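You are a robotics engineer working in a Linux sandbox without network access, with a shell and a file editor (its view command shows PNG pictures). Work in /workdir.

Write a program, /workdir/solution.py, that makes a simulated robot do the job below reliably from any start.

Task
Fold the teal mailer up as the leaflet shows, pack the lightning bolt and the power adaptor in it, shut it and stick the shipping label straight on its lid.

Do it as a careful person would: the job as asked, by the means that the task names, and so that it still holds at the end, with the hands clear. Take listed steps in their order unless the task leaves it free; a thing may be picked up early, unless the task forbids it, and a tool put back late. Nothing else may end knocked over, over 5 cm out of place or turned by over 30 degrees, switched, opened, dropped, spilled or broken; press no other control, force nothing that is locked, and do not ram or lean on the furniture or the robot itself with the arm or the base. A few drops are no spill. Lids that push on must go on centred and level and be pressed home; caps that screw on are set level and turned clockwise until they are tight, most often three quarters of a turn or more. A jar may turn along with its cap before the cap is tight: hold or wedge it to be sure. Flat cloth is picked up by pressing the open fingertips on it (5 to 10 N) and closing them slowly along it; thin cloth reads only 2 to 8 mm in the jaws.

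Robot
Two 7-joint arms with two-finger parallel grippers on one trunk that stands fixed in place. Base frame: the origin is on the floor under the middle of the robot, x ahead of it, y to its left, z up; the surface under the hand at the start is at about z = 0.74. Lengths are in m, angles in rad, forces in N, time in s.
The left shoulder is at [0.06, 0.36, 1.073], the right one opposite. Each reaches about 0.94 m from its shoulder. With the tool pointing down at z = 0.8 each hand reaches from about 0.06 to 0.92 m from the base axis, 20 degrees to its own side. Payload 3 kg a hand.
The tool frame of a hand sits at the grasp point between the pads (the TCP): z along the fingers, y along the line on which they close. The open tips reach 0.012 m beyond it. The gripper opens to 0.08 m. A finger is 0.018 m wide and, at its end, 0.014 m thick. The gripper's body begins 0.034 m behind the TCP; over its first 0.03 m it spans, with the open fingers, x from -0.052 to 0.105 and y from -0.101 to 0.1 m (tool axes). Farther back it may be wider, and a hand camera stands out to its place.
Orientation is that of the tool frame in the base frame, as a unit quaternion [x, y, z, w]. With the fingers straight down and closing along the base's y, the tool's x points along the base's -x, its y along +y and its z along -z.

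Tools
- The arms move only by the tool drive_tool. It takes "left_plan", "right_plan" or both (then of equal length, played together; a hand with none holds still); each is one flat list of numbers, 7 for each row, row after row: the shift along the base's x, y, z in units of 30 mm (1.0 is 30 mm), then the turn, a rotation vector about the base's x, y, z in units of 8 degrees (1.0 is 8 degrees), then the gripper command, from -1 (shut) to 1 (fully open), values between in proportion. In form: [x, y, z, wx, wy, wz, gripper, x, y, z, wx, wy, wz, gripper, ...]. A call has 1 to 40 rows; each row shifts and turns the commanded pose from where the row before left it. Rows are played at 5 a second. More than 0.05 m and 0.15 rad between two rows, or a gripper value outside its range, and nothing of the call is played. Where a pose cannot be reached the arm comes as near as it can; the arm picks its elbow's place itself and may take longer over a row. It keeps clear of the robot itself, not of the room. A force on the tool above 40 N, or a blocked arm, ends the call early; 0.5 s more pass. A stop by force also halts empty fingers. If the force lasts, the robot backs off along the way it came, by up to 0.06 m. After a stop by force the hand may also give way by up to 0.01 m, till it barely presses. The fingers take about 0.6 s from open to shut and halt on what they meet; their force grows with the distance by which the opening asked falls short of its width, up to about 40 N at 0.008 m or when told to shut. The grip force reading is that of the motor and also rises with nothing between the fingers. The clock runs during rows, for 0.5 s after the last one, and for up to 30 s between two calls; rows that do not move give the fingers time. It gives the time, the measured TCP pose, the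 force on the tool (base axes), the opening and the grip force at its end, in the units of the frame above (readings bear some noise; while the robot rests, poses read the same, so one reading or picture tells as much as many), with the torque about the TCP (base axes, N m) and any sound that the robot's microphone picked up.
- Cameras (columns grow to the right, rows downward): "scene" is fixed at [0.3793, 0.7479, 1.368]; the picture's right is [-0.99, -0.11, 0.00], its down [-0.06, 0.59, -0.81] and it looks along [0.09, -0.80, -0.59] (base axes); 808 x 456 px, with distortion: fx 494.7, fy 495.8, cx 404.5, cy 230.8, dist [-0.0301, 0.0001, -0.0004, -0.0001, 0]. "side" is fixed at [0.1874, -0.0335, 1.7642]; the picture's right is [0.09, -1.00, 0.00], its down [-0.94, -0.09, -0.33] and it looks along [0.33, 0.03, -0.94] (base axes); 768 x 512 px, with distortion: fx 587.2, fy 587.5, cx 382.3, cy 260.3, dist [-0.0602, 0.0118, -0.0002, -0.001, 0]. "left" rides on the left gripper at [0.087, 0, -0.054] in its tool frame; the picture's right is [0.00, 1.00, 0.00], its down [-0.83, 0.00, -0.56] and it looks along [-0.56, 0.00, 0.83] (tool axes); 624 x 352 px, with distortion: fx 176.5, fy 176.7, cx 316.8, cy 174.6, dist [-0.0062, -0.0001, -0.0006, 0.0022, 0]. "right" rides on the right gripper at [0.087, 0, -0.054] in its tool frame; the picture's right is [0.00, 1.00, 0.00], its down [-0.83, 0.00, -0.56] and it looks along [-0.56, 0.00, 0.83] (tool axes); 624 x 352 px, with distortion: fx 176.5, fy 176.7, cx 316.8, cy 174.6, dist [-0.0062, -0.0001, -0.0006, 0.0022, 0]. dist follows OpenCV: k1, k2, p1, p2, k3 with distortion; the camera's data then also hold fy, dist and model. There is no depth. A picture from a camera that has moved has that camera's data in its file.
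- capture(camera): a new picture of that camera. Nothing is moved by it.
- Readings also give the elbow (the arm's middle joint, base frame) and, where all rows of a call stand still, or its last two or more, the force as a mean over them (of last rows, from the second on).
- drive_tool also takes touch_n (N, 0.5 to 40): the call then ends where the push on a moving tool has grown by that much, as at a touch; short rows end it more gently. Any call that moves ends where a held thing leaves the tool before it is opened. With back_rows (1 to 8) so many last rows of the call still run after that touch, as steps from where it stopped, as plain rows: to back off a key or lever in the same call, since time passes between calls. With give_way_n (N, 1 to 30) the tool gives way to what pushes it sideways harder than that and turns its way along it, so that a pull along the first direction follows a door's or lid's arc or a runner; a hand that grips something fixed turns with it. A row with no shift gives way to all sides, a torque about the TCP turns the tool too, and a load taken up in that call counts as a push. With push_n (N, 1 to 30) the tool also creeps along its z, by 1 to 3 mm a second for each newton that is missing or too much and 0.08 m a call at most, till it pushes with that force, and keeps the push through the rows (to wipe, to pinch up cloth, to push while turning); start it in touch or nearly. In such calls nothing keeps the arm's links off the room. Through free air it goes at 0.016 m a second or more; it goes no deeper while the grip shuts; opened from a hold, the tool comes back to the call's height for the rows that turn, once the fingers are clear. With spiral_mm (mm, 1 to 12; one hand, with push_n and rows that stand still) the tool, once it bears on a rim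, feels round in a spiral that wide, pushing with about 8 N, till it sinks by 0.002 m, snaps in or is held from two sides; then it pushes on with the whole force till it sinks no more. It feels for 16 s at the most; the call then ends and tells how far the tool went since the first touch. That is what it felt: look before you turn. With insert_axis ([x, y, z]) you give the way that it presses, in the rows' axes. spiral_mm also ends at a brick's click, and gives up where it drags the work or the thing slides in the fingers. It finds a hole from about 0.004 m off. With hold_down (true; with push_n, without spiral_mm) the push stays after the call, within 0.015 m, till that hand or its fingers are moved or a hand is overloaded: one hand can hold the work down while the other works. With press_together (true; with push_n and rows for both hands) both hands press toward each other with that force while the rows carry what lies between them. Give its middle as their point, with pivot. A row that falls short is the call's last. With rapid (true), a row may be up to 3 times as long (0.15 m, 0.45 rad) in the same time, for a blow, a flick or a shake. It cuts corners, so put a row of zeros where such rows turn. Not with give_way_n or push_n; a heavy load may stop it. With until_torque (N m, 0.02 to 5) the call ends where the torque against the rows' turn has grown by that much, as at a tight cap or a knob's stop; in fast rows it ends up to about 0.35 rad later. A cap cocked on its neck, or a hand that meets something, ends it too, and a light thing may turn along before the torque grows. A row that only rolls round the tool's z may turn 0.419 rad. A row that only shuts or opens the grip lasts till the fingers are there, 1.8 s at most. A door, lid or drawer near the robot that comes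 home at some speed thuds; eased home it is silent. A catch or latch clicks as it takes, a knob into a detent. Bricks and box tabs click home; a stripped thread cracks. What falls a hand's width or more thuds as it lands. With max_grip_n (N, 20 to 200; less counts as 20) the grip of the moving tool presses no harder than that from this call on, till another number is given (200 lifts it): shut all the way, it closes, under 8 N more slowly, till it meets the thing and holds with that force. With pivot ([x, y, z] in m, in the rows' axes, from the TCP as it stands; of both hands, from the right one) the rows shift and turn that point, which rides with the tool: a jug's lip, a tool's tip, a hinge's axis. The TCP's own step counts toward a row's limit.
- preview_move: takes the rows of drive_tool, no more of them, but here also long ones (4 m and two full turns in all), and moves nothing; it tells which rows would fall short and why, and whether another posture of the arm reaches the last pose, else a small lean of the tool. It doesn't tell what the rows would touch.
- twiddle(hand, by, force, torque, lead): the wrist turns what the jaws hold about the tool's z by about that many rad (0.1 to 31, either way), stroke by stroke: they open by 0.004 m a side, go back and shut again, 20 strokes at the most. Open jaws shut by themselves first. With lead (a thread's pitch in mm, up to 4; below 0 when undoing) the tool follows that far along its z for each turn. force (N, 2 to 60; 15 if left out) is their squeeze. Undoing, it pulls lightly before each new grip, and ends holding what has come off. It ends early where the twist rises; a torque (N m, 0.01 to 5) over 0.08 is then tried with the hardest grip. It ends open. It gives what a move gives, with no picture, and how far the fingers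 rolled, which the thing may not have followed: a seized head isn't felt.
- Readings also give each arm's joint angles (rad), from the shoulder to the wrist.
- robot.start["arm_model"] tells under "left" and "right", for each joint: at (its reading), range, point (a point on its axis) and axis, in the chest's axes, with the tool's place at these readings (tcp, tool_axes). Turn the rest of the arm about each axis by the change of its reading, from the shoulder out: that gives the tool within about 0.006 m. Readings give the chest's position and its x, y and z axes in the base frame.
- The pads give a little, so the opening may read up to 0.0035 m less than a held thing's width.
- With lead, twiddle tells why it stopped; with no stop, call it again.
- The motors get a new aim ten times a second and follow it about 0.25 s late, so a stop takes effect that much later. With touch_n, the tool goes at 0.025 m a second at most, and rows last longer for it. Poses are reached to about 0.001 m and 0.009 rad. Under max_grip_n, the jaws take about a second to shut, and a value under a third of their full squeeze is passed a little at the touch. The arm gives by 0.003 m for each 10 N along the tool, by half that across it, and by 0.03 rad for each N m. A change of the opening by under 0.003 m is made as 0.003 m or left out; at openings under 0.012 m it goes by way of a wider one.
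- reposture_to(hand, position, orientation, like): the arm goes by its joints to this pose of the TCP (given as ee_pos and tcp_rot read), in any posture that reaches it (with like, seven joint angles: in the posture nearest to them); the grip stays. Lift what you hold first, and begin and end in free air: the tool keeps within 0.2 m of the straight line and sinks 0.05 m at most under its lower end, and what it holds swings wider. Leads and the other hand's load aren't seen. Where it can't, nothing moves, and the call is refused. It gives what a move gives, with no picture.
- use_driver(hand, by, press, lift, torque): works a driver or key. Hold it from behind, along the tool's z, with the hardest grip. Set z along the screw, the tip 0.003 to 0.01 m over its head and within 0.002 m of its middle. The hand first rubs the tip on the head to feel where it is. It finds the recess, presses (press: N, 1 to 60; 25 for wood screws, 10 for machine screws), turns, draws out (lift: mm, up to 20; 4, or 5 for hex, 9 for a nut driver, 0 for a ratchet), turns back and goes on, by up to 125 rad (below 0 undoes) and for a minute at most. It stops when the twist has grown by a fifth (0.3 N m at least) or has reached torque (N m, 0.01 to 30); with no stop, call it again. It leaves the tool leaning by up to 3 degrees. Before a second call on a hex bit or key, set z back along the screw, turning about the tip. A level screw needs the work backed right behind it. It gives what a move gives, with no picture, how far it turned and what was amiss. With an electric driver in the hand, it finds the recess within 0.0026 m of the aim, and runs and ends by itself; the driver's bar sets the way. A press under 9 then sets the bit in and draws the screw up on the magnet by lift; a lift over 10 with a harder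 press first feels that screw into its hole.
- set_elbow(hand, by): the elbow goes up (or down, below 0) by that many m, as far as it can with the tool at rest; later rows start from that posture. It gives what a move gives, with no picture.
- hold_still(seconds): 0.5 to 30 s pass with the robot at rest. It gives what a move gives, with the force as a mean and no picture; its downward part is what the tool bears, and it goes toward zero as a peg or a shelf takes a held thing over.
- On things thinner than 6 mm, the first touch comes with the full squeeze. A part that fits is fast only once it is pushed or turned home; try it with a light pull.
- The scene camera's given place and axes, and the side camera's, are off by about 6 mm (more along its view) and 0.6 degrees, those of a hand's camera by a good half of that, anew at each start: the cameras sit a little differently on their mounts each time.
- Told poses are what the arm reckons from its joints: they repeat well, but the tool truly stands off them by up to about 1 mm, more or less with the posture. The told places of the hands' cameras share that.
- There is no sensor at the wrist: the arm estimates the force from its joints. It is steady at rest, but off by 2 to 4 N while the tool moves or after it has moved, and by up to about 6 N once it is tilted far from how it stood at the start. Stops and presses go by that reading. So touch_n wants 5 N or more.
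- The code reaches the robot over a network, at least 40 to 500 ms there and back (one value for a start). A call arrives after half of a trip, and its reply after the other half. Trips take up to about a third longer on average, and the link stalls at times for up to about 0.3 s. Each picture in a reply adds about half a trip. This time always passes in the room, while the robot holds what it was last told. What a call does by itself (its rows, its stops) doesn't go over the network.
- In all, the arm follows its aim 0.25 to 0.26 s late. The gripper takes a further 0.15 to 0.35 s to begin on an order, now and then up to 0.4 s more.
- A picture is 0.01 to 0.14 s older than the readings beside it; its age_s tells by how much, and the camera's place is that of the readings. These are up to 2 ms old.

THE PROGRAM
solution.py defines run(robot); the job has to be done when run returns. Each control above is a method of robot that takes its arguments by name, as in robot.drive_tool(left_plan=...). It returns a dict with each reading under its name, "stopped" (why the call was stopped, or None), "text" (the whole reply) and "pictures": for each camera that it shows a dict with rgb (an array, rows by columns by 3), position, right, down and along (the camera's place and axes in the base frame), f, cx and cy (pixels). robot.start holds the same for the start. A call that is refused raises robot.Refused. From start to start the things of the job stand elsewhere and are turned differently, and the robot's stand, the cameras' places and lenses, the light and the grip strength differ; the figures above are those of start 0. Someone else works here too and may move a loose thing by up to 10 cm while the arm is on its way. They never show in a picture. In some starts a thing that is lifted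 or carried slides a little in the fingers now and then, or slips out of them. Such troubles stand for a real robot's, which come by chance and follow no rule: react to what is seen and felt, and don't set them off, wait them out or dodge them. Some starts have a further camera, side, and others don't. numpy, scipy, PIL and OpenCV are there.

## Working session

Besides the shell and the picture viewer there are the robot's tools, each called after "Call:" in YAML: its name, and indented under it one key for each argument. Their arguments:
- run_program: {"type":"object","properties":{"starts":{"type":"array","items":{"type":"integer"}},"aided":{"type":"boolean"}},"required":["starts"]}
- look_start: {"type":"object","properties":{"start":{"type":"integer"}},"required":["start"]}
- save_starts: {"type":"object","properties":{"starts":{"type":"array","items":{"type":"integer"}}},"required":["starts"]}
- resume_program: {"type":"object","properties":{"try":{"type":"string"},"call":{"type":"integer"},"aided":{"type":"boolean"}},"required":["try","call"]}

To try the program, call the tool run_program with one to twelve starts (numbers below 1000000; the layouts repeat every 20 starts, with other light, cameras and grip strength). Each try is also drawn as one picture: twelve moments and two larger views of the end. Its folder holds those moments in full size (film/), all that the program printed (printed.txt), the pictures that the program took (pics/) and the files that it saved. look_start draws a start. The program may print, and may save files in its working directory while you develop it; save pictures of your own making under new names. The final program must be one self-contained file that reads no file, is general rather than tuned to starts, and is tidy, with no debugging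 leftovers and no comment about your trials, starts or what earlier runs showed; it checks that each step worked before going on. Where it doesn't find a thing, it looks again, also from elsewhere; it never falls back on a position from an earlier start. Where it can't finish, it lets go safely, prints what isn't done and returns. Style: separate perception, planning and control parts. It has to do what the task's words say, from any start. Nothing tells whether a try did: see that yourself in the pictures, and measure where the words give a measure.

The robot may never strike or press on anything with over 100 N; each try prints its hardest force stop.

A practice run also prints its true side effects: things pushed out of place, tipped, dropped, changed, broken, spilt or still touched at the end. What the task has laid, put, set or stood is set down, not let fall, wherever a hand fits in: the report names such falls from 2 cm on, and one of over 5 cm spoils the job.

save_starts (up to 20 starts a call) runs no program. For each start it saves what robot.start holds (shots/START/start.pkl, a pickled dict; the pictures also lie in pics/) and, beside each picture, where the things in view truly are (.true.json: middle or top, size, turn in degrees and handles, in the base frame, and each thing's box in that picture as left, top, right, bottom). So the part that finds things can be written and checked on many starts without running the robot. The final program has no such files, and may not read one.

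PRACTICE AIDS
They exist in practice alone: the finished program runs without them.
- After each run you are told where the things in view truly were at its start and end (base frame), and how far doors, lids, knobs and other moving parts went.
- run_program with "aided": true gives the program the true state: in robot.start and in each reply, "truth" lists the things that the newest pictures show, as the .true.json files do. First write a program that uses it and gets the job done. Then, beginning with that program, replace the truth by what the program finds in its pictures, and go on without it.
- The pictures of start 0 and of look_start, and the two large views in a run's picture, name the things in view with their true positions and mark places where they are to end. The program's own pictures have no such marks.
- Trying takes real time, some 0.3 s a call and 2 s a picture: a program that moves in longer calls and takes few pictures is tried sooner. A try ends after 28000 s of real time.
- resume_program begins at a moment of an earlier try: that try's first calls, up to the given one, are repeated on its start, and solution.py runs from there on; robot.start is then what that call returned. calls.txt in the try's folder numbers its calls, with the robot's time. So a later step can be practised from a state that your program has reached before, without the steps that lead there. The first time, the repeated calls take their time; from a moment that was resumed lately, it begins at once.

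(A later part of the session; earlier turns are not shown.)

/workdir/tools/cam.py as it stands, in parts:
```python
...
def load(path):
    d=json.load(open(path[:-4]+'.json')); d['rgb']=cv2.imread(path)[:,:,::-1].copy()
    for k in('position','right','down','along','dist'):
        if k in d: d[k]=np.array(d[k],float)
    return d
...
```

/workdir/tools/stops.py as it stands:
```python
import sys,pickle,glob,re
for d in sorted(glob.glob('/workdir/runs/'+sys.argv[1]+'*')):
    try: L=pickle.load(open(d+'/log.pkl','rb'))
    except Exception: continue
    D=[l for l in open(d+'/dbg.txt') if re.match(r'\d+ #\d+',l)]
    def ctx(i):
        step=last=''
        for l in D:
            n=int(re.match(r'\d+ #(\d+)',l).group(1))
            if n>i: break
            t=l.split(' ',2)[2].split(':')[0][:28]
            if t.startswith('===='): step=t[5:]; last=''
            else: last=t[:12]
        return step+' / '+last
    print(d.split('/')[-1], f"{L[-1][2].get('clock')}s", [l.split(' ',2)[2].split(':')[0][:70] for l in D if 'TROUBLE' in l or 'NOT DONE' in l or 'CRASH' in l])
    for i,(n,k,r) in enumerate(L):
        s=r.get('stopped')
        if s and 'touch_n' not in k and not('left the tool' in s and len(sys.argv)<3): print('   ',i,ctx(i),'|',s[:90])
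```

Call:
run_program:
  starts: [1,2,3,4,6,7,8,11]
  aided: true

```text
start 1: the program ran to its end; ended at 899 s after 449 calls; force stops 0; side effects: none; picture: runs/079_start1/film.png
truly, at the start (base frame, m): teal mailer middle [0.474, 0.033, 0.741], turned -25.0 degrees; lightning bolt middle [0.658, 0.397, 0.748], turned 82.0 degrees; teal mailer inside top [0.476, 0.037, 0.743], turned -25.0 degrees; power adaptor middle [0.483, 0.386, 0.751], turned -124.0 degrees; shipping label middle [0.607, -0.252, 0.815], turned -61.0 degrees; teal mailer front wall middle [0.437, -0.046, 0.741], turned to 0.0 degrees (shut 90.0, open 0.0); teal mailer right front ear middle [0.541, -0.094, 0.741], turned to -0.0 degrees (shut 90.0, open 0.0); teal mailer right outer wall middle [0.587, -0.02, 0.741], turned to -0.0 degrees (shut 90.0, open 0.0); teal mailer right wall top middle [0.619, -0.034, 0.741], turned to 0.0 degrees (shut 90.0, open 0.0); teal mailer left front ear middle [0.333, 0.004, 0.741], turned to -0.0 degrees (shut 90.0, open 0.0); teal mailer right inner wall middle [0.65, -0.049, 0.741], turned to 0.0 degrees (shut 90.0, open 0.0); teal mailer back wall middle [0.511, 0.113, 0.741], turned to -0.0 degrees (shut 90.0, open 0.0); teal mailer right back ear middle [0.615, 0.063, 0.741], turned to 0.0 degrees (shut 90.0, open 0.0); teal mailer left outer wall middle [0.361, 0.087, 0.741], turned to -0.0 degrees (shut 90.0, open 0.0); label feeder middle [0.641, -0.234, 0.777], turned -61.0 degrees; teal mailer left lid wing middle [0.453, 0.236, 0.741], turned to 0.0 degrees (shut 90.0, open 0.0)
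truly, at the end (base frame, m): teal mailer middle [0.48, 0.002, 0.741], turned -92.0 degrees; lightning bolt middle [0.481, 0.025, 0.751], turned 132.0 degrees; teal mailer inside top [0.484, 0.002, 0.743], turned -92.0 degrees; power adaptor middle [0.474, -0.036, 0.754], turned -4.0 degrees; shipping label middle [0.479, -0.022, 0.804], turned -92.0 degrees; teal mailer right wall top middle [0.477, -0.088, 0.805], turned to 89.7 degrees (shut 90.0, open 0.0); teal mailer left wall top middle [0.483, 0.092, 0.805], turned to 87.3 degrees (shut 90.0, open 0.0); teal mailer left lid wing middle [0.484, 0.084, 0.779], turned to 91.2 degrees (shut 90.0, open 0.0); teal mailer right lid wing middle [0.479, -0.078, 0.779], turned to 94.2 degrees (shut 90.0, open 0.0); teal mailer right outer wall middle [0.477, -0.091, 0.773], turned to 89.6 degrees (shut 90.0, open 0.0); teal mailer left outer wall middle [0.483, 0.096, 0.773], turned to 89.6 degrees (shut 90.0, open 0.0); teal mailer right inner wall middle [0.478, -0.084, 0.774], turned to 89.6 degrees (shut 90.0, open 0.0); teal mailer left inner wall middle [0.483, 0.089, 0.774], turned to 92.0 degrees (shut 90.0, open 0.0); teal mailer left front ear middle [0.451, 0.093, 0.772], turned to 89.5 degrees (shut 90.0, open 0.0); teal mailer right back ear middle [0.508, -0.089, 0.771], turned to 89.5 degrees (shut 90.0, open 0.0); teal mailer right front ear middle [0.446, -0.087, 0.772], turned to 89.5 degrees (shut 90.0, open 0.0)
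truly, parts that move: teal mailer front wall turns from 90 (shut) to 0 (open) degrees: 0 at the start, 0 to 143.2 on the way, 89.4 at the end; teal mailer right front ear turns from 90 (shut) to 0 (open) degrees: -0 at the start, -14.2 to 144.5 on the way, 89.5 at the end; teal mailer right outer wall turns from 90 (shut) to 0 (open) degrees: -0 at the start, -2.6 to 90.4 on the way, 89.6 at the end; teal mailer right wall top turns from 90 (shut) to 0 (open) degrees: 0 at the start, -0.5 to 92.6 on the way, 89.7 at the end; teal mailer left front ear turns from 90 (shut) to 0 (open) degrees: -0 at the start, -14.2 to 147 on the way, 89.5 at the end; teal mailer right inner wall turns from 90 (shut) to 0 (open) degrees: 0 at the start, -0.3 to 100.6 on the way, 89.6 at the end; teal mailer back wall turns from 90 (shut) to 0 (open) degrees: -0 at the start, -0.5 to 142.8 on the way, 90.9 at the end; teal mailer right back ear turns from 90 (shut) to 0 (open) degrees: 0 at the start, -13.8 to 149.2 on the way, 89.5 at the end

start 2: the program ran to its end; ended at 1104 s after 531 calls; force stops 1, the hardest at 40 N; side effects: none; picture: runs/079_start2/film.png
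truly, at the start (base frame, m): teal mailer middle [0.487, -0.149, 0.741], turned 17.0 degrees; lightning bolt middle [0.503, 0.276, 0.748], turned 108.0 degrees; teal mailer inside top [0.486, -0.145, 0.743], turned 17.0 degrees; power adaptor middle [0.32, 0.276, 0.751], turned -129.0 degrees; shipping label middle [0.508, -0.395, 0.815], turned -90.0 degrees; teal mailer left front ear middle [0.402, -0.266, 0.741], turned to -0.0 degrees (shut 90.0, open 0.0); teal mailer front wall middle [0.513, -0.233, 0.741], turned to 0.0 degrees (shut 90.0, open 0.0); label feeder middle [0.546, -0.395, 0.777], turned -90.0 degrees; teal mailer left outer wall middle [0.367, -0.186, 0.741], turned to -0.0 degrees (shut 90.0, open 0.0); teal mailer left wall top middle [0.334, -0.196, 0.741], turned to 0.0 degrees (shut 90.0, open 0.0); teal mailer left inner wall middle [0.301, -0.206, 0.741], turned to 0.0 degrees (shut 90.0, open 0.0); teal mailer right front ear middle [0.622, -0.198, 0.741], turned to -0.0 degrees (shut 90.0, open 0.0); teal mailer left back ear middle [0.352, -0.1, 0.741], turned to 0.0 degrees (shut 90.0, open 0.0); teal mailer back wall middle [0.461, -0.065, 0.741], turned to -0.0 degrees (shut 90.0, open 0.0); teal mailer right outer wall middle [0.607, -0.113, 0.741], turned to -0.0 degrees (shut 90.0, open 0.0); teal mailer right lid wing middle [0.537, 0.049, 0.741], turned to 0.0 degrees (shut 90.0, open 0.0)
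truly, at the end (base frame, m): teal mailer middle [0.469, 0.008, 0.741], turned -92.0 degrees; lightning bolt middle [0.469, 0.032, 0.751], turned 132.0 degrees; teal mailer inside top [0.473, 0.008, 0.743], turned -92.0 degrees; power adaptor middle [0.462, -0.03, 0.754], turned -2.0 degrees; shipping label middle [0.468, -0.017, 0.804], turned -91.0 degrees; teal mailer left wall top middle [0.471, 0.098, 0.805], turned to 87.0 degrees (shut 90.0, open 0.0); teal mailer right wall top middle [0.466, -0.082, 0.804], turned to 91.7 degrees (shut 90.0, open 0.0); teal mailer right lid wing middle [0.468, -0.073, 0.779], turned to 92.4 degrees (shut 90.0, open 0.0); teal mailer left lid wing middle [0.472, 0.088, 0.779], turned to 94.2 degrees (shut 90.0, open 0.0); teal mailer right outer wall middle [0.466, -0.086, 0.773], turned to 89.6 degrees (shut 90.0, open 0.0); teal mailer left outer wall middle [0.471, 0.101, 0.773], turned to 89.6 degrees (shut 90.0, open 0.0); teal mailer left inner wall middle [0.471, 0.094, 0.774], turned to 92.3 degrees (shut 90.0, open 0.0); teal mailer right inner wall middle [0.466, -0.079, 0.773], turned to 87.6 degrees (shut 90.0, open 0.0); teal mailer left front ear middle [0.44, 0.099, 0.772], turned to 89.5 degrees (shut 90.0, open 0.0); teal mailer right back ear middle [0.497, -0.083, 0.771], turned to 89.5 degrees (shut 90.0, open 0.0); teal mailer right front ear middle [0.435, -0.081, 0.772], turned to 89.5 degrees (shut 90.0, open 0.0)
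truly, parts that move: teal mailer left front ear turns from 90 (shut) to 0 (open) degrees: -0 at the start, -15.7 to 148.3 on the way, 89.5 at the end; teal mailer front wall turns from 90 (shut) to 0 (open) degrees: 0 at the start, 0 to 143.7 on the way, 89.4 at the end; teal mailer left outer wall turns from 90 (shut) to 0 (open) degrees: -0 at the start, -0 to 90.9 on the way, 89.6 at the end; teal mailer left wall top turns from 90 (shut) to 0 (open) degrees: 0 at the start, -0.3 to 89.3 on the way, 87 at the end; teal mailer left inner wall turns from 90 (shut) to 0 (open) degrees: 0 at the start, 0 to 121.5 on the way, 92.3 at the end; teal mailer right front ear turns from 90 (shut) to 0 (open) degrees: -0 at the start, -15.7 to 143.5 on the way, 89.5 at the end; teal mailer left back ear turns from 90 (shut) to 0 (open) degrees: 0 at the start, -14.4 to 156.2 on the way, 89.5 at the end; teal mailer back wall turns from 90 (shut) to 0 (open) degrees: -0 at the start, -0.7 to 143 on the way, 90.9 at the end
Trouble in rolling the left side: stopped in row 32 (left hand): the force on the tool passed its limit at 40 N (the readings are from after the stop)

start 3: the program ran to its end; ended at 951 s after 508 calls; force stops 2, the hardest at 59 N; side effects: none; picture: runs/079_start3/film.png
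truly, at the start (base frame, m): teal mailer middle [0.5, -0.037, 0.741], turned -86.0 degrees; lightning bolt middle [0.563, 0.415, 0.748], turned -150.0 degrees; teal mailer inside top [0.504, -0.036, 0.743], turned -86.0 degrees; power adaptor middle [0.621, 0.285, 0.751], turned -62.0 degrees; shipping label middle [0.695, -0.324, 0.815], turned -112.0 degrees; teal mailer right wall top middle [0.511, -0.196, 0.741], turned to 0.0 degrees (shut 90.0, open 0.0); teal mailer right outer wall middle [0.509, -0.161, 0.741], turned to -0.0 degrees (shut 90.0, open 0.0); teal mailer right inner wall middle [0.514, -0.23, 0.741], turned to 0.0 degrees (shut 90.0, open 0.0); teal mailer right back ear middle [0.595, -0.145, 0.741], turned to 0.0 degrees (shut 90.0, open 0.0); teal mailer left inner wall middle [0.486, 0.157, 0.741], turned to 0.0 degrees (shut 90.0, open 0.0); teal mailer right front ear middle [0.422, -0.157, 0.741], turned to -0.0 degrees (shut 90.0, open 0.0); teal mailer left wall top middle [0.489, 0.123, 0.741], turned to 0.0 degrees (shut 90.0, open 0.0); teal mailer right lid wing middle [0.682, -0.129, 0.741], turned to 0.0 degrees (shut 90.0, open 0.0); teal mailer back wall middle [0.588, -0.03, 0.741], turned to -0.0 degrees (shut 90.0, open 0.0); teal mailer left outer wall middle [0.491, 0.088, 0.741], turned to -0.0 degrees (shut 90.0, open 0.0); teal mailer front wall middle [0.413, -0.043, 0.741], turned to 0.0 degrees (shut 90.0, open 0.0)
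truly, at the end (base frame, m): teal mailer middle [0.472, 0.004, 0.741], turned -90.0 degrees; lightning bolt middle [0.467, 0.03, 0.751], turned -46.0 degrees; teal mailer inside top [0.476, 0.004, 0.743], turned -90.0 degrees; power adaptor middle [0.463, -0.035, 0.754], turned -1.0 degrees; shipping label middle [0.473, -0.02, 0.806], turned -90.0 degrees; teal mailer left wall top middle [0.472, 0.094, 0.805], turned to 87.5 degrees (shut 90.0, open 0.0); teal mailer right wall top middle [0.472, -0.086, 0.804], turned to 91.2 degrees (shut 90.0, open 0.0); teal mailer left lid wing middle [0.473, 0.086, 0.781], turned to 91.5 degrees (shut 90.0, open 0.0); teal mailer right lid wing middle [0.473, -0.076, 0.781], turned to 94.5 degrees (shut 90.0, open 0.0); teal mailer left outer wall middle [0.472, 0.098, 0.773], turned to 89.6 degrees (shut 90.0, open 0.0); teal mailer right outer wall middle [0.472, -0.089, 0.773], turned to 89.6 degrees (shut 90.0, open 0.0); teal mailer left inner wall middle [0.472, 0.091, 0.774], turned to 91.9 degrees (shut 90.0, open 0.0); teal mailer right inner wall middle [0.472, -0.082, 0.773], turned to 88.1 degrees (shut 90.0, open 0.0); teal mailer left front ear middle [0.44, 0.094, 0.772], turned to 89.5 degrees (shut 90.0, open 0.0); teal mailer right front ear middle [0.44, -0.086, 0.772], turned to 89.5 degrees (shut 90.0, open 0.0); teal mailer left back ear middle [0.503, 0.094, 0.771], turned to 89.5 degrees (shut 90.0, open 0.0)
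truly, parts that move: teal mailer right wall top turns from 90 (shut) to 0 (open) degrees: 0 at the start, -0.1 to 98.7 on the way, 91.2 at the end; teal mailer right outer wall turns from 90 (shut) to 0 (open) degrees: -0 at the start, -2.2 to 89.9 on the way, 89.6 at the end; teal mailer right inner wall turns from 90 (shut) to 0 (open) degrees: 0 at the start, 0 to 96.4 on the way, 88.1 at the end; teal mailer right back ear turns from 90 (shut) to 0 (open) degrees: 0 at the start, -18.2 to 150.3 on the way, 89.5 at the end; teal mailer left inner wall turns from 90 (shut) to 0 (open) degrees: 0 at the start, 0 to 120.6 on the way, 91.9 at the end; teal mailer right front ear turns from 90 (shut) to 0 (open) degrees: -0 at the start, -11.7 to 143.3 on the way, 89.5 at the end; teal mailer left wall top turns from 90 (shut) to 0 (open) degrees: 0 at the start, -0.3 to 89.8 on the way, 87.5 at the end; teal mailer right lid wing turns from 90 (shut) to 0 (open) degrees: 0 at the start, -0.4 to 163.9 on the way, 94.5 at the end
Trouble in raising the front wall: a hand fell short of its pose

start 4: the program ran to its end; ended at 912 s after 522 calls; force stops 2, the hardest at 40 N; side effects: none; picture: runs/079_start4/film.png
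truly, at the start (base frame, m): teal mailer middle [0.519, 0.004, 0.741], turned -118.0 degrees; lightning bolt middle [0.448, 0.271, 0.748], turned -100.0 degrees; teal mailer inside top [0.522, 0.002, 0.743], turned -118.0 degrees; power adaptor middle [0.548, 0.219, 0.751], turned 58.0 degrees; shipping label middle [0.689, -0.424, 0.815], turned -84.0 degrees; teal mailer right lid wing middle [0.625, -0.17, 0.741], turned to 0.0 degrees (shut 90.0, open 0.0); teal mailer right back ear middle [0.543, -0.138, 0.741], turned to 0.0 degrees (shut 90.0, open 0.0); label feeder middle [0.727, -0.42, 0.777], turned -84.0 degrees; teal mailer lid middle [0.674, -0.077, 0.741], turned to -0.0 degrees (shut 90.0, open 0.0); teal mailer tuck flap middle [0.747, -0.115, 0.741], turned to -0.0 degrees (shut 90.0, open 0.0); teal mailer right inner wall middle [0.429, -0.168, 0.741], turned to 0.0 degrees (shut 90.0, open 0.0); teal mailer right wall top middle [0.445, -0.138, 0.741], turned to 0.0 degrees (shut 90.0, open 0.0); teal mailer left inner wall middle [0.609, 0.176, 0.741], turned to 0.0 degrees (shut 90.0, open 0.0); teal mailer right outer wall middle [0.461, -0.107, 0.741], turned to -0.0 degrees (shut 90.0, open 0.0); teal mailer back wall middle [0.597, -0.037, 0.741], turned to -0.0 degrees (shut 90.0, open 0.0); teal mailer left wall top middle [0.593, 0.146, 0.741], turned to 0.0 degrees (shut 90.0, open 0.0)
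truly, at the end (base frame, m): teal mailer middle [0.476, 0.004, 0.741], turned -92.0 degrees; lightning bolt middle [0.472, 0.028, 0.751], turned -48.0 degrees; teal mailer inside top [0.48, 0.004, 0.743], turned -92.0 degrees; power adaptor middle [0.465, -0.032, 0.754], turned 178.0 degrees; shipping label middle [0.476, -0.019, 0.806], turned -91.0 degrees; teal mailer left wall top middle [0.479, 0.094, 0.805], turned to 86.5 degrees (shut 90.0, open 0.0); teal mailer right wall top middle [0.474, -0.086, 0.805], turned to 89.2 degrees (shut 90.0, open 0.0); teal mailer left lid wing middle [0.479, 0.085, 0.781], turned to 92.6 degrees (shut 90.0, open 0.0); teal mailer right lid wing middle [0.475, -0.077, 0.781], turned to 92.7 degrees (shut 90.0, open 0.0); teal mailer left outer wall middle [0.479, 0.098, 0.773], turned to 89.6 degrees (shut 90.0, open 0.0); teal mailer right outer wall middle [0.474, -0.089, 0.773], turned to 89.6 degrees (shut 90.0, open 0.0); teal mailer left inner wall middle [0.479, 0.091, 0.774], turned to 92.8 degrees (shut 90.0, open 0.0); teal mailer right inner wall middle [0.474, -0.082, 0.774], turned to 90.1 degrees (shut 90.0, open 0.0); teal mailer left front ear middle [0.447, 0.095, 0.772], turned to 89.5 degrees (shut 90.0, open 0.0); teal mailer right back ear middle [0.505, -0.087, 0.771], turned to 89.5 degrees (shut 90.0, open 0.0); teal mailer left back ear middle [0.51, 0.093, 0.771], turned to 89.5 degrees (shut 90.0, open 0.0)
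truly, parts that move: teal mailer right lid wing turns from 90 (shut) to 0 (open) degrees: 0 at the start, -1.3 to 161.3 on the way, 92.7 at the end; teal mailer right back ear turns from 90 (shut) to 0 (open) degrees: 0 at the start, -16.8 to 146 on the way, 89.5 at the end; teal mailer lid turns from 90 (shut) to 0 (open) degrees: -0 at the start, -0 to 89.8 on the way, 89.7 at the end; teal mailer tuck flap turns from 90 (shut) to 0 (open) degrees: -0 at the start, -0.6 to 117.9 on the way, 89.9 at the end; teal mailer right inner wall turns from 90 (shut) to 0 (open) degrees: 0 at the start, 0 to 96.9 on the way, 90.1 at the end; teal mailer right wall top turns from 90 (shut) to 0 (open) degrees: 0 at the start, 0 to 96 on the way, 89.2 at the end; teal mailer left inner wall turns from 90 (shut) to 0 (open) degrees: 0 at the start, 0 to 121.5 on the way, 92.8 at the end; teal mailer right outer wall turns from 90 (shut) to 0 (open) degrees: -0 at the start, -1.5 to 89.6 on the way, 89.6 at the end
Trouble in finding the things: the power adaptor is nowhere to be seen
Trouble in making room: the power adaptor is nowhere to be seen

start 6: the program ran to its end; ended at 875 s after 454 calls; force stops 0; side effects: none; picture: runs/079_start6/film.png
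truly, at the start (base frame, m): teal mailer middle [0.457, -0.013, 0.741], turned -78.0 degrees; lightning bolt middle [0.744, 0.174, 0.748], turned 7.0 degrees; teal mailer inside top [0.461, -0.013, 0.743], turned -78.0 degrees; power adaptor middle [0.574, 0.371, 0.751], turned 39.0 degrees; shipping label middle [0.643, -0.276, 0.815], turned -94.0 degrees; teal mailer left back ear middle [0.519, 0.117, 0.741], turned to 0.0 degrees (shut 90.0, open 0.0); teal mailer left lid wing middle [0.607, 0.125, 0.741], turned to 0.0 degrees (shut 90.0, open 0.0); teal mailer left inner wall middle [0.418, 0.177, 0.741], turned to 0.0 degrees (shut 90.0, open 0.0); teal mailer left wall top middle [0.425, 0.143, 0.741], turned to 0.0 degrees (shut 90.0, open 0.0); teal mailer left outer wall middle [0.432, 0.109, 0.741], turned to -0.0 degrees (shut 90.0, open 0.0); teal mailer back wall middle [0.543, 0.004, 0.741], turned to -0.0 degrees (shut 90.0, open 0.0); teal mailer lid middle [0.628, 0.022, 0.741], turned to -0.0 degrees (shut 90.0, open 0.0); teal mailer left front ear middle [0.349, 0.082, 0.741], turned to -0.0 degrees (shut 90.0, open 0.0); label feeder middle [0.681, -0.279, 0.777], turned -94.0 degrees; teal mailer right back ear middle [0.565, -0.109, 0.741], turned to 0.0 degrees (shut 90.0, open 0.0); teal mailer tuck flap middle [0.709, 0.038, 0.741], turned to -0.0 degrees (shut 90.0, open 0.0)
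truly, at the end (base frame, m): teal mailer middle [0.475, 0.008, 0.741], turned -90.0 degrees; lightning bolt middle [0.471, 0.032, 0.751], turned -45.0 degrees; teal mailer inside top [0.479, 0.008, 0.743], turned -90.0 degrees; shipping label middle [0.477, -0.017, 0.806], turned -90.0 degrees; teal mailer left wall top middle [0.475, 0.098, 0.805], turned to 87.1 degrees (shut 90.0, open 0.0); teal mailer right wall top middle [0.476, -0.082, 0.805], turned to 89.5 degrees (shut 90.0, open 0.0); teal mailer right lid wing middle [0.477, -0.072, 0.781], turned to 94.4 degrees (shut 90.0, open 0.0); teal mailer left lid wing middle [0.476, 0.088, 0.781], turned to 94.2 degrees (shut 90.0, open 0.0); teal mailer right outer wall middle [0.476, -0.085, 0.773], turned to 89.6 degrees (shut 90.0, open 0.0); teal mailer left outer wall middle [0.475, 0.102, 0.773], turned to 89.6 degrees (shut 90.0, open 0.0); teal mailer left inner wall middle [0.475, 0.095, 0.774], turned to 92.3 degrees (shut 90.0, open 0.0); teal mailer right inner wall middle [0.476, -0.078, 0.774], turned to 89.8 degrees (shut 90.0, open 0.0); teal mailer right front ear middle [0.444, -0.082, 0.772], turned to 89.5 degrees (shut 90.0, open 0.0); teal mailer left back ear middle [0.507, 0.098, 0.772], turned to 89.5 degrees (shut 90.0, open 0.0); teal mailer left front ear middle [0.443, 0.098, 0.772], turned to 89.5 degrees (shut 90.0, open 0.0); teal mailer right back ear middle [0.507, -0.082, 0.772], turned to 89.5 degrees (shut 90.0, open 0.0)
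truly, parts that move: teal mailer left back ear turns from 90 (shut) to 0 (open) degrees: 0 at the start, -14.8 to 153.4 on the way, 89.5 at the end; teal mailer left lid wing turns from 90 (shut) to 0 (open) degrees: 0 at the start, -42 to 161.9 on the way, 94.2 at the end; teal mailer left inner wall turns from 90 (shut) to 0 (open) degrees: 0 at the start, 0 to 119.2 on the way, 92.3 at the end; teal mailer left wall top turns from 90 (shut) to 0 (open) degrees: 0 at the start, -0.3 to 89.6 on the way, 87.1 at the end; teal mailer left outer wall turns from 90 (shut) to 0 (open) degrees: -0 at the start, -0.4 to 90.4 on the way, 89.6 at the end; teal mailer back wall turns from 90 (shut) to 0 (open) degrees: -0 at the start, -0.4 to 143.2 on the way, 90.3 at the end; teal mailer lid turns from 90 (shut) to 0 (open) degrees: -0 at the start, -0.1 to 90.1 on the way, 90 at the end; teal mailer left front ear turns from 90 (shut) to 0 (open) degrees: -0 at the start, -14.7 to 146.4 on the way, 89.5 at the end

start 7: the program ran to its end; ended at 911 s after 456 calls; force stops 0; side effects: none; picture: runs/079_start7/film.png
truly, at the start (base frame, m): teal mailer middle [0.513, 0.171, 0.741], turned -54.0 degrees; lightning bolt middle [0.641, 0.442, 0.748], turned -56.0 degrees; teal mailer inside top [0.516, 0.173, 0.743], turned -54.0 degrees; power adaptor middle [0.487, 0.374, 0.751], turned -126.0 degrees; shipping label middle [0.555, -0.231, 0.815], turned -89.0 degrees; teal mailer left inner wall middle [0.399, 0.328, 0.741], turned to 0.0 degrees (shut 90.0, open 0.0); teal mailer left wall top middle [0.419, 0.3, 0.741], turned to 0.0 degrees (shut 90.0, open 0.0); teal mailer left back ear middle [0.515, 0.315, 0.741], turned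 to 0.0 degrees (shut 90.0, open 0.0); teal mailer left outer wall middle [0.439, 0.272, 0.741], turned to -0.0 degrees (shut 90.0, open 0.0); teal mailer right front ear middle [0.51, 0.027, 0.741], turned to -0.0 degrees (shut 90.0, open 0.0); teal mailer left lid wing middle [0.593, 0.359, 0.741], turned to 0.0 degrees (shut 90.0, open 0.0); teal mailer right wall top middle [0.607, 0.041, 0.741], turned to 0.0 degrees (shut 90.0, open 0.0); teal mailer right inner wall middle [0.627, 0.014, 0.741], turned to 0.0 degrees (shut 90.0, open 0.0); teal mailer right outer wall middle [0.586, 0.07, 0.741], turned to -0.0 degrees (shut 90.0, open 0.0); teal mailer left front ear middle [0.375, 0.213, 0.741], turned to -0.0 degrees (shut 90.0, open 0.0); teal mailer front wall middle [0.442, 0.119, 0.741], turned to 0.0 degrees (shut 90.0, open 0.0)
truly, at the end (base frame, m): teal mailer middle [0.479, 0.009, 0.741], turned -91.0 degrees; lightning bolt middle [0.477, 0.032, 0.751], turned -46.0 degrees; power adaptor middle [0.47, -0.029, 0.754], turned -2.0 degrees; shipping label middle [0.479, -0.017, 0.806], turned -90.0 degrees; teal mailer left wall top middle [0.481, 0.099, 0.805], turned to 87.5 degrees (shut 90.0, open 0.0); teal mailer right wall top middle [0.477, -0.081, 0.805], turned to 89.2 degrees (shut 90.0, open 0.0); teal mailer left lid wing middle [0.481, 0.089, 0.781], turned to 94.6 degrees (shut 90.0, open 0.0); teal mailer right lid wing middle [0.478, -0.072, 0.781], turned to 92.4 degrees (shut 90.0, open 0.0); teal mailer left outer wall middle [0.481, 0.103, 0.773], turned to 89.6 degrees (shut 90.0, open 0.0); teal mailer right outer wall middle [0.477, -0.084, 0.773], turned to 89.6 degrees (shut 90.0, open 0.0); teal mailer left inner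 wall middle [0.481, 0.096, 0.774], turned to 91.8 degrees (shut 90.0, open 0.0); teal mailer right inner wall middle [0.477, -0.077, 0.774], turned to 90.2 degrees (shut 90.0, open 0.0); teal mailer left front ear middle [0.449, 0.1, 0.772], turned to 89.5 degrees (shut 90.0, open 0.0); teal mailer right back ear middle [0.508, -0.082, 0.771], turned to 89.5 degrees (shut 90.0, open 0.0); teal mailer left back ear middle [0.512, 0.099, 0.771], turned to 89.5 degrees (shut 90.0, open 0.0); teal mailer right front ear middle [0.445, -0.08, 0.772], turned to 89.5 degrees (shut 90.0, open 0.0)
truly, parts that move: teal mailer left inner wall turns from 90 (shut) to 0 (open) degrees: 0 at the start, 0 to 121.1 on the way, 91.8 at the end; teal mailer left wall top turns from 90 (shut) to 0 (open) degrees: 0 at the start, -0.3 to 90.1 on the way, 87.5 at the end; teal mailer left back ear turns from 90 (shut) to 0 (open) degrees: 0 at the start, -12.7 to 151.2 on the way, 89.5 at the end; teal mailer left outer wall turns from 90 (shut) to 0 (open) degrees: -0 at the start, -0.4 to 90.4 on the way, 89.6 at the end; teal mailer right front ear turns from 90 (shut) to 0 (open) degrees: -0 at the start, -16.8 to 144.1 on the way, 89.5 at the end; teal mailer left lid wing turns from 90 (shut) to 0 (open) degrees: 0 at the start, -39.5 to 164.1 on the way, 94.6 at the end; teal mailer right wall top turns from 90 (shut) to 0 (open) degrees: 0 at the start, -0.7 to 98.3 on the way, 89.2 at the end; teal mailer right inner wall turns from 90 (shut) to 0 (open) degrees: 0 at the start, -0.4 to 103.9 on the way, 90.2 at the end

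start 8: the program ran to its end; ended at 992 s after 525 calls; force stops 1, the hardest at 40 N; side effects: none; picture: runs/079_start8/film.png
truly, at the start (base frame, m): teal mailer middle [0.462, 0.11, 0.741], turned -95.0 degrees; lightning bolt middle [0.675, 0.304, 0.748], turned -46.0 degrees; teal mailer inside top [0.466, 0.109, 0.743], turned -95.0 degrees; power adaptor middle [0.378, 0.355, 0.751], turned -34.0 degrees; shipping label middle [0.628, -0.293, 0.815], turned -60.0 degrees; label feeder middle [0.661, -0.274, 0.777], turned -60.0 degrees; teal mailer right lid wing middle [0.626, -0.011, 0.741], turned to 0.0 degrees (shut 90.0, open 0.0); teal mailer left inner wall middle [0.48, 0.303, 0.741], turned to 0.0 degrees (shut 90.0, open 0.0); teal mailer left front ear middle [0.386, 0.232, 0.741], turned to -0.0 degrees (shut 90.0, open 0.0); teal mailer left wall top middle [0.477, 0.269, 0.741], turned to 0.0 degrees (shut 90.0, open 0.0); teal mailer right back ear middle [0.537, -0.013, 0.741], turned to 0.0 degrees (shut 90.0, open 0.0); teal mailer left outer wall middle [0.473, 0.234, 0.741], turned to -0.0 degrees (shut 90.0, open 0.0); teal mailer right inner wall middle [0.443, -0.083, 0.741], turned to 0.0 degrees (shut 90.0, open 0.0); teal mailer right wall top middle [0.447, -0.049, 0.741], turned to 0.0 degrees (shut 90.0, open 0.0); teal mailer right outer wall middle [0.45, -0.015, 0.741], turned to -0.0 degrees (shut 90.0, open 0.0); teal mailer left back ear middle [0.559, 0.216, 0.741], turned to 0.0 degrees (shut 90.0, open 0.0)
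truly, at the end (base frame, m): teal mailer middle [0.483, 0.006, 0.741], turned -90.0 degrees; lightning bolt middle [0.481, 0.031, 0.751], turned -46.0 degrees; teal mailer inside top [0.487, 0.006, 0.743], turned -90.0 degrees; power adaptor middle [0.476, -0.031, 0.754], turned -2.0 degrees; shipping label middle [0.48, -0.019, 0.804], turned -90.0 degrees; teal mailer left wall top middle [0.484, 0.096, 0.805], turned to 85.8 degrees (shut 90.0, open 0.0); teal mailer right wall top middle [0.483, -0.084, 0.805], turned to 88.7 degrees (shut 90.0, open 0.0); teal mailer left lid wing middle [0.485, 0.086, 0.779], turned to 93.9 degrees (shut 90.0, open 0.0); teal mailer right lid wing middle [0.484, -0.076, 0.779], turned to 91.4 degrees (shut 90.0, open 0.0); teal mailer left outer wall middle [0.484, 0.099, 0.773], turned to 89.6 degrees (shut 90.0, open 0.0); teal mailer right outer wall middle [0.483, -0.088, 0.773], turned to 89.6 degrees (shut 90.0, open 0.0); teal mailer left inner wall middle [0.484, 0.092, 0.774], turned to 93.5 degrees (shut 90.0, open 0.0); teal mailer right inner wall middle [0.483, -0.081, 0.774], turned to 90.6 degrees (shut 90.0, open 0.0); teal mailer left front ear middle [0.452, 0.096, 0.772], turned to 89.5 degrees (shut 90.0, open 0.0); teal mailer left back ear middle [0.515, 0.096, 0.771], turned to 89.5 degrees (shut 90.0, open 0.0); teal mailer right front ear middle [0.451, -0.084, 0.772], turned to 89.5 degrees (shut 90.0, open 0.0)
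truly, parts that move: teal mailer right lid wing turns from 90 (shut) to 0 (open) degrees: 0 at the start, -0.8 to 158.9 on the way, 91.4 at the end; teal mailer left inner wall turns from 90 (shut) to 0 (open) degrees: 0 at the start, 0 to 118.3 on the way, 93.5 at the end; teal mailer left front ear turns from 90 (shut) to 0 (open) degrees: -0 at the start, -14.8 to 147.2 on the way, 89.5 at the end; teal mailer left wall top turns from 90 (shut) to 0 (open) degrees: 0 at the start, -0.3 to 88.7 on the way, 85.8 at the end; teal mailer right back ear turns from 90 (shut) to 0 (open) degrees: 0 at the start, -14.2 to 148.7 on the way, 89.5 at the end; teal mailer left outer wall turns from 90 (shut) to 0 (open) degrees: -0 at the start, -0.2 to 90.5 on the way, 89.6 at the end; teal mailer right inner wall turns from 90 (shut) to 0 (open) degrees: 0 at the start, -0.3 to 108.6 on the way, 90.6 at the end; teal mailer right wall top turns from 90 (shut) to 0 (open) degrees: 0 at the start, -0.5 to 98.9 on the way, 88.7 at the end
Trouble in raising the back wall: a hand fell short of its pose
Trouble in raising the back wall: a hand fell short of its pose

start 11: the program ran to its end; ended at 996 s after 495 calls; force stops 0; side effects: none; picture: runs/079_start11/film.png
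truly, at the start (base frame, m): teal mailer middle [0.566, 0.016, 0.741], turned -128.0 degrees; lightning bolt middle [0.692, 0.363, 0.748], turned -76.0 degrees; teal mailer inside top [0.569, 0.014, 0.743], turned -128.0 degrees; power adaptor middle [0.497, 0.277, 0.751], turned 5.0 degrees; shipping label middle [0.604, -0.387, 0.815], turned -77.0 degrees; teal mailer right lid wing middle [0.64, -0.174, 0.741], turned to 0.0 degrees (shut 90.0, open 0.0); teal mailer right back ear middle [0.565, -0.128, 0.741], turned to 0.0 degrees (shut 90.0, open 0.0); teal mailer lid middle [0.704, -0.091, 0.741], turned to -0.0 degrees (shut 90.0, open 0.0); teal mailer back wall middle [0.636, -0.038, 0.741], turned to -0.0 degrees (shut 90.0, open 0.0); teal mailer tuck flap middle [0.77, -0.141, 0.741], turned to -0.0 degrees (shut 90.0, open 0.0); teal mailer right outer wall middle [0.49, -0.083, 0.741], turned to -0.0 degrees (shut 90.0, open 0.0); teal mailer right wall top middle [0.469, -0.11, 0.741], turned to 0.0 degrees (shut 90.0, open 0.0); label feeder middle [0.641, -0.379, 0.777], turned -77.0 degrees; teal mailer right inner wall middle [0.448, -0.137, 0.741], turned to 0.0 degrees (shut 90.0, open 0.0); teal mailer left lid wing middle [0.769, -0.007, 0.741], turned to 0.0 degrees (shut 90.0, open 0.0); teal mailer left back ear middle [0.705, 0.054, 0.741], turned to 0.0 degrees (shut 90.0, open 0.0)
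truly, at the end (base frame, m): teal mailer middle [0.468, 0.005, 0.741], turned -91.0 degrees; lightning bolt middle [0.464, 0.027, 0.751], turned -46.0 degrees; teal mailer inside top [0.472, 0.005, 0.743], turned -91.0 degrees; power adaptor middle [0.457, -0.032, 0.754], turned -3.0 degrees; shipping label middle [0.464, -0.02, 0.806], turned -90.0 degrees; teal mailer left wall top middle [0.469, 0.095, 0.805], turned to 87.1 degrees (shut 90.0, open 0.0); teal mailer right wall top middle [0.467, -0.085, 0.805], turned to 88.8 degrees (shut 90.0, open 0.0); teal mailer left lid wing middle [0.469, 0.085, 0.781], turned to 94.8 degrees (shut 90.0, open 0.0); teal mailer right lid wing middle [0.467, -0.077, 0.781], turned to 91.3 degrees (shut 90.0, open 0.0); teal mailer left outer wall middle [0.469, 0.098, 0.773], turned to 89.6 degrees (shut 90.0, open 0.0); teal mailer right outer wall middle [0.466, -0.089, 0.773], turned to 89.6 degrees (shut 90.0, open 0.0); teal mailer left inner wall middle [0.469, 0.091, 0.774], turned to 92.2 degrees (shut 90.0, open 0.0); teal mailer left front ear middle [0.437, 0.095, 0.772], turned to 89.5 degrees (shut 90.0, open 0.0); teal mailer right inner wall middle [0.467, -0.082, 0.774], turned to 90.5 degrees (shut 90.0, open 0.0); teal mailer left back ear middle [0.5, 0.095, 0.771], turned to 89.5 degrees (shut 90.0, open 0.0); teal mailer right front ear middle [0.435, -0.085, 0.772], turned to 89.5 degrees (shut 90.0, open 0.0)
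truly, parts that move: teal mailer right lid wing turns from 90 (shut) to 0 (open) degrees: 0 at the start, -0.7 to 158.4 on the way, 91.3 at the end; teal mailer right back ear turns from 90 (shut) to 0 (open) degrees: 0 at the start, -17 to 142.7 on the way, 89.5 at the end; teal mailer lid turns from 90 (shut) to 0 (open) degrees: -0 at the start, -0.7 to 89.7 on the way, 89.6 at the end; teal mailer back wall turns from 90 (shut) to 0 (open) degrees: -0 at the start, -0.6 to 144 on the way, 90.7 at the end; teal mailer tuck flap turns from 90 (shut) to 0 (open) degrees: -0 at the start, -2.8 to 118.5 on the way, 90 at the end; teal mailer right outer wall turns from 90 (shut) to 0 (open) degrees: -0 at the start, -2.3 to 89.6 on the way, 89.6 at the end; teal mailer right wall top turns from 90 (shut) to 0 (open) degrees: 0 at the start, -0.4 to 97.2 on the way, 88.8 at the end; teal mailer right inner wall turns from 90 (shut) to 0 (open) degrees: 0 at the start, -0.2 to 96.6 on the way, 90.5 at the end
Trouble in packing the lightning bolt: stopped in row 5 (left hand): the held thing left the tool
Trouble in creasing the right wing: a hand fell short of its pose
```

```bash
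cd /workdir; python3 tools/stops.py 079
```

```text
079_start1 Nones []
079_start11 Nones ['TROUBLE stopped in row 5 (left hand)', 'TROUBLE a hand fell short of its pose']
079_start2 Nones ['TROUBLE stopped in row 32 (left hand)']
    192 rolling the left side 0 / raised | stopped in row 32 (left hand): the force on the tool passed its limit at 40 N (the reading
079_start3 Nones ['TROUBLE a hand fell short of its pose']
    51 raising the front wall  / in | stopped in row 5 (left hand): the force on the tool passed its limit at 40 N (the readings
    81 raising the front wall  / TROUBLE a ha | stopped in row 5 (left hand): the force on the tool passed its limit at 59 N (the readings
079_start4 Nones ['TROUBLE the power adaptor is nowhere to be seen', 'TROUBLE the power adaptor is nowhere to be seen']
    115 raising the front wall  / confirm | stopped in row 13 (left hand): the force on the tool passed its limit at 40 N (the reading
    117 raising the front wall  / top | stopped in row 15 (left hand): the force on the tool passed its limit at 40 N (the reading
079_start6 Nones []
079_start7 Nones []
079_start8 Nones ['TROUBLE a hand fell short of its pose', 'TROUBLE a hand fell short of its pose']
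    277 rolling the right side  / open | stopped in row 1 (right hand): the force on the tool passed its limit at 40 N (the reading
```

View /workdir/runs/079_start2/film.png

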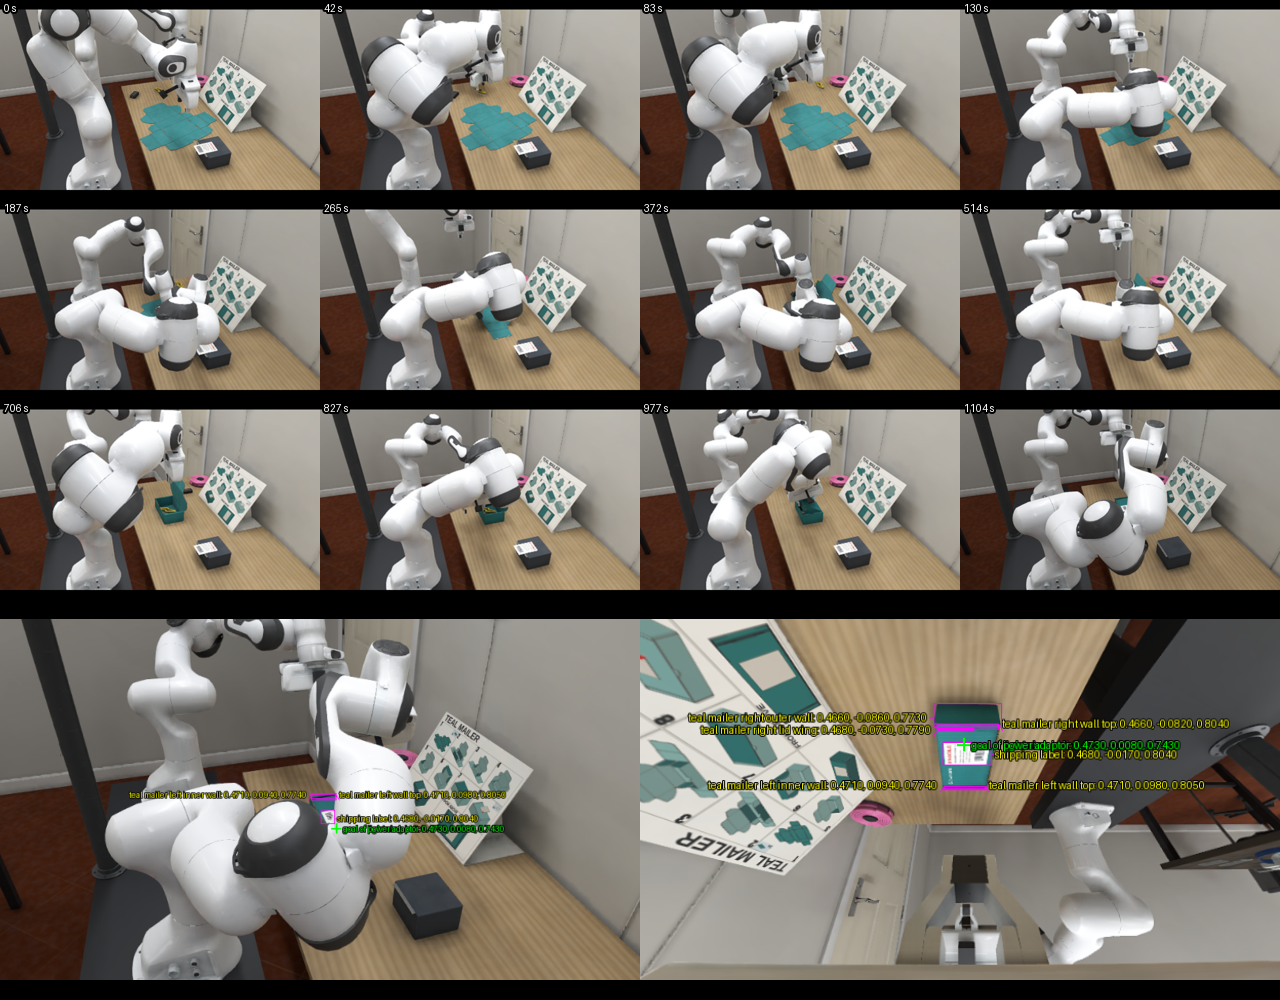

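```bash
cd /workdir; grep -h 'find power' runs/079_start4/dbg.txt | sed 's/  */ /g' | cut -c1-120; echo; grep -h -E 'find (power|light)' runs/079_start[^4]*/dbg.txt runs/074*/dbg.txt | grep -o 'find [a-z]*.*sup [0-9.]*' | awk '{print $2,$NF}' | sort | awk '{a[$1]=a[$1]" "$2} END{for(k in a) print k,a[k]}'; grep -h 'hover' runs/079*/dbg.txt runs/074*/dbg.txt | grep -o 'sup [0-9.]*' | sort | head -8 | tr '\n' ' '; cat > tools/short.py <<'E'
import pickle,glob,sys
for d in sorted(glob.glob(f'/workdir/runs/{sys.argv[1]}*/log.pkl')):
    for i,(n,k,r) in enumerate(pickle.load(open(d,'rb'))):
        for l in r.get('text','').split('\n'):
            if 'out of reach' in l: h=l.split()[0]; print(d.split('/')[-2],i,h,l[l.index('can:')+5:][:150],[round(x,2) for x in r[h+'_joint angles']],r[h+'_ee_pos'])
E
python3 tools/short.py 079
```

```text
17 #15 find power adaptor 0: sup 0.29 at(656,123,-127) err(107.9,-96.4,-5.1)
23 #19 find power adaptor 1: sup 0.42 at(657,119,-112) err(108.8,-99.8,10.3)
27 #23 find power adaptor 2: sup 0.39 at(664,104,-25) err(116.4,-115.2,-83.1)
39 #35 find power adaptor 0: sup 0.24 at(654,122,-126) err(106.5,-96.9,-3.7)
46 #39 find power adaptor 1: sup 0.92 at(549,219,-122) err(1.4,-0.0,0.4)
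79 #66 find power adaptor 0: sup 0.20 at(657,123,-136) err(108.5,-96.0,-13.5)
82 #70 find power adaptor 1: sup 0.39 at(657,119,-113) err(108.9,-100.3,9.3)
86 #74 find power adaptor 2: sup 0.33 at(659,123,-118) err(110.6,-96.3,4.2)
96 #82 find power adaptor 0: sup 0.24 at(657,121,-134) err(109.3,-97.6,-12.0)
100 #86 find power adaptor 1: sup 0.92 at(549,218,-122) err(1.2,-1.2,0.5)
557 #325 find power adaptor 0: sup 0.00
560 #329 find power adaptor 1: sup 0.82 at(740,322,-95) err(1.3,-1.9,-4.6)

power  0.35 0.42 0.42 0.42 0.47 0.48 0.54 0.66 0.83 0.86 0.87 0.87 0.88 0.88 0.89 0.89 0.90 0.90 0.90 0.91 0.91 0.91 0.91 0.92 0.93 0.93 0.93 0.94 0.94 0.94 0.95 0.95 0.96 0.97 0.97 0.97 0.98 0.98 0.99 0.99 0.99 1.00 1.00 1.00
lightning  0.33 0.54 0.54 0.57 0.58 0.59 0.64 0.65 0.65 0.68 0.71 0.72 0.74 0.74 0.74 0.75 0.76 0.77 0.77 0.79 0.80 0.81 0.81 0.82 0.82 0.82 0.83 0.83 0.83 0.84 0.85 0.85 0.85 0.86 0.87 0.88
sup 0.42 sup 0.44 sup 0.48 sup 0.50 sup 0.51 sup 0.51 sup 0.52 sup 0.53 079_start11 387 right row 8 (row 8: joint 5, 6 at its end (1 is at the shoulder); short by 0.037 m and 0.017 rad) [-0.86, 0.78, 0.98, 2.1, -2.84, -0.57, 1.29] [0.4708, -0.1851, 0.9035]
079_start11 389 right row 1 (row 1: joint 5, 6 at its end (1 is at the shoulder); short by 0.007 m and 0.0 rad) [-0.88, 0.77, 1.0, 2.12, -2.83, -0.57, 1.28] [0.4701, -0.1882, 0.9071]
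079_start11 392 right row 1 (row 1: joint 5, 6 at its end (1 is at the shoulder); short by 0.03 m and 0.0 rad) [-0.9, 0.76, 1.03, 2.12, -2.86, -0.58, 1.33] [0.4693, -0.1876, 0.9159]
079_start3 79 right row 2 (row 2: the arm would meet the other arm; short by 0.005 m and 0.0 rad) [-0.46, 0.71, 1.0, 2.31, -1.46, 0.65, 1.57] [0.4878, -0.0631, 0.8136]
079_start8 89 left row 1 (row 1: the arm would meet the robot's body; short by 0.019 m and 0.0 rad) [-2.0, 0.88, 2.48, 3.02, -1.23, 0.76, -0.21] [0.348, 0.1817, 0.9937]
079_start8 101 left row 1 (row 1: the arm would meet the robot's body; short by 0.017 m and 0.0 rad) [-2.0, 0.87, 2.48, 3.03, -1.24, 0.76, -0.19] [0.3471, 0.1815, 0.9916]
```

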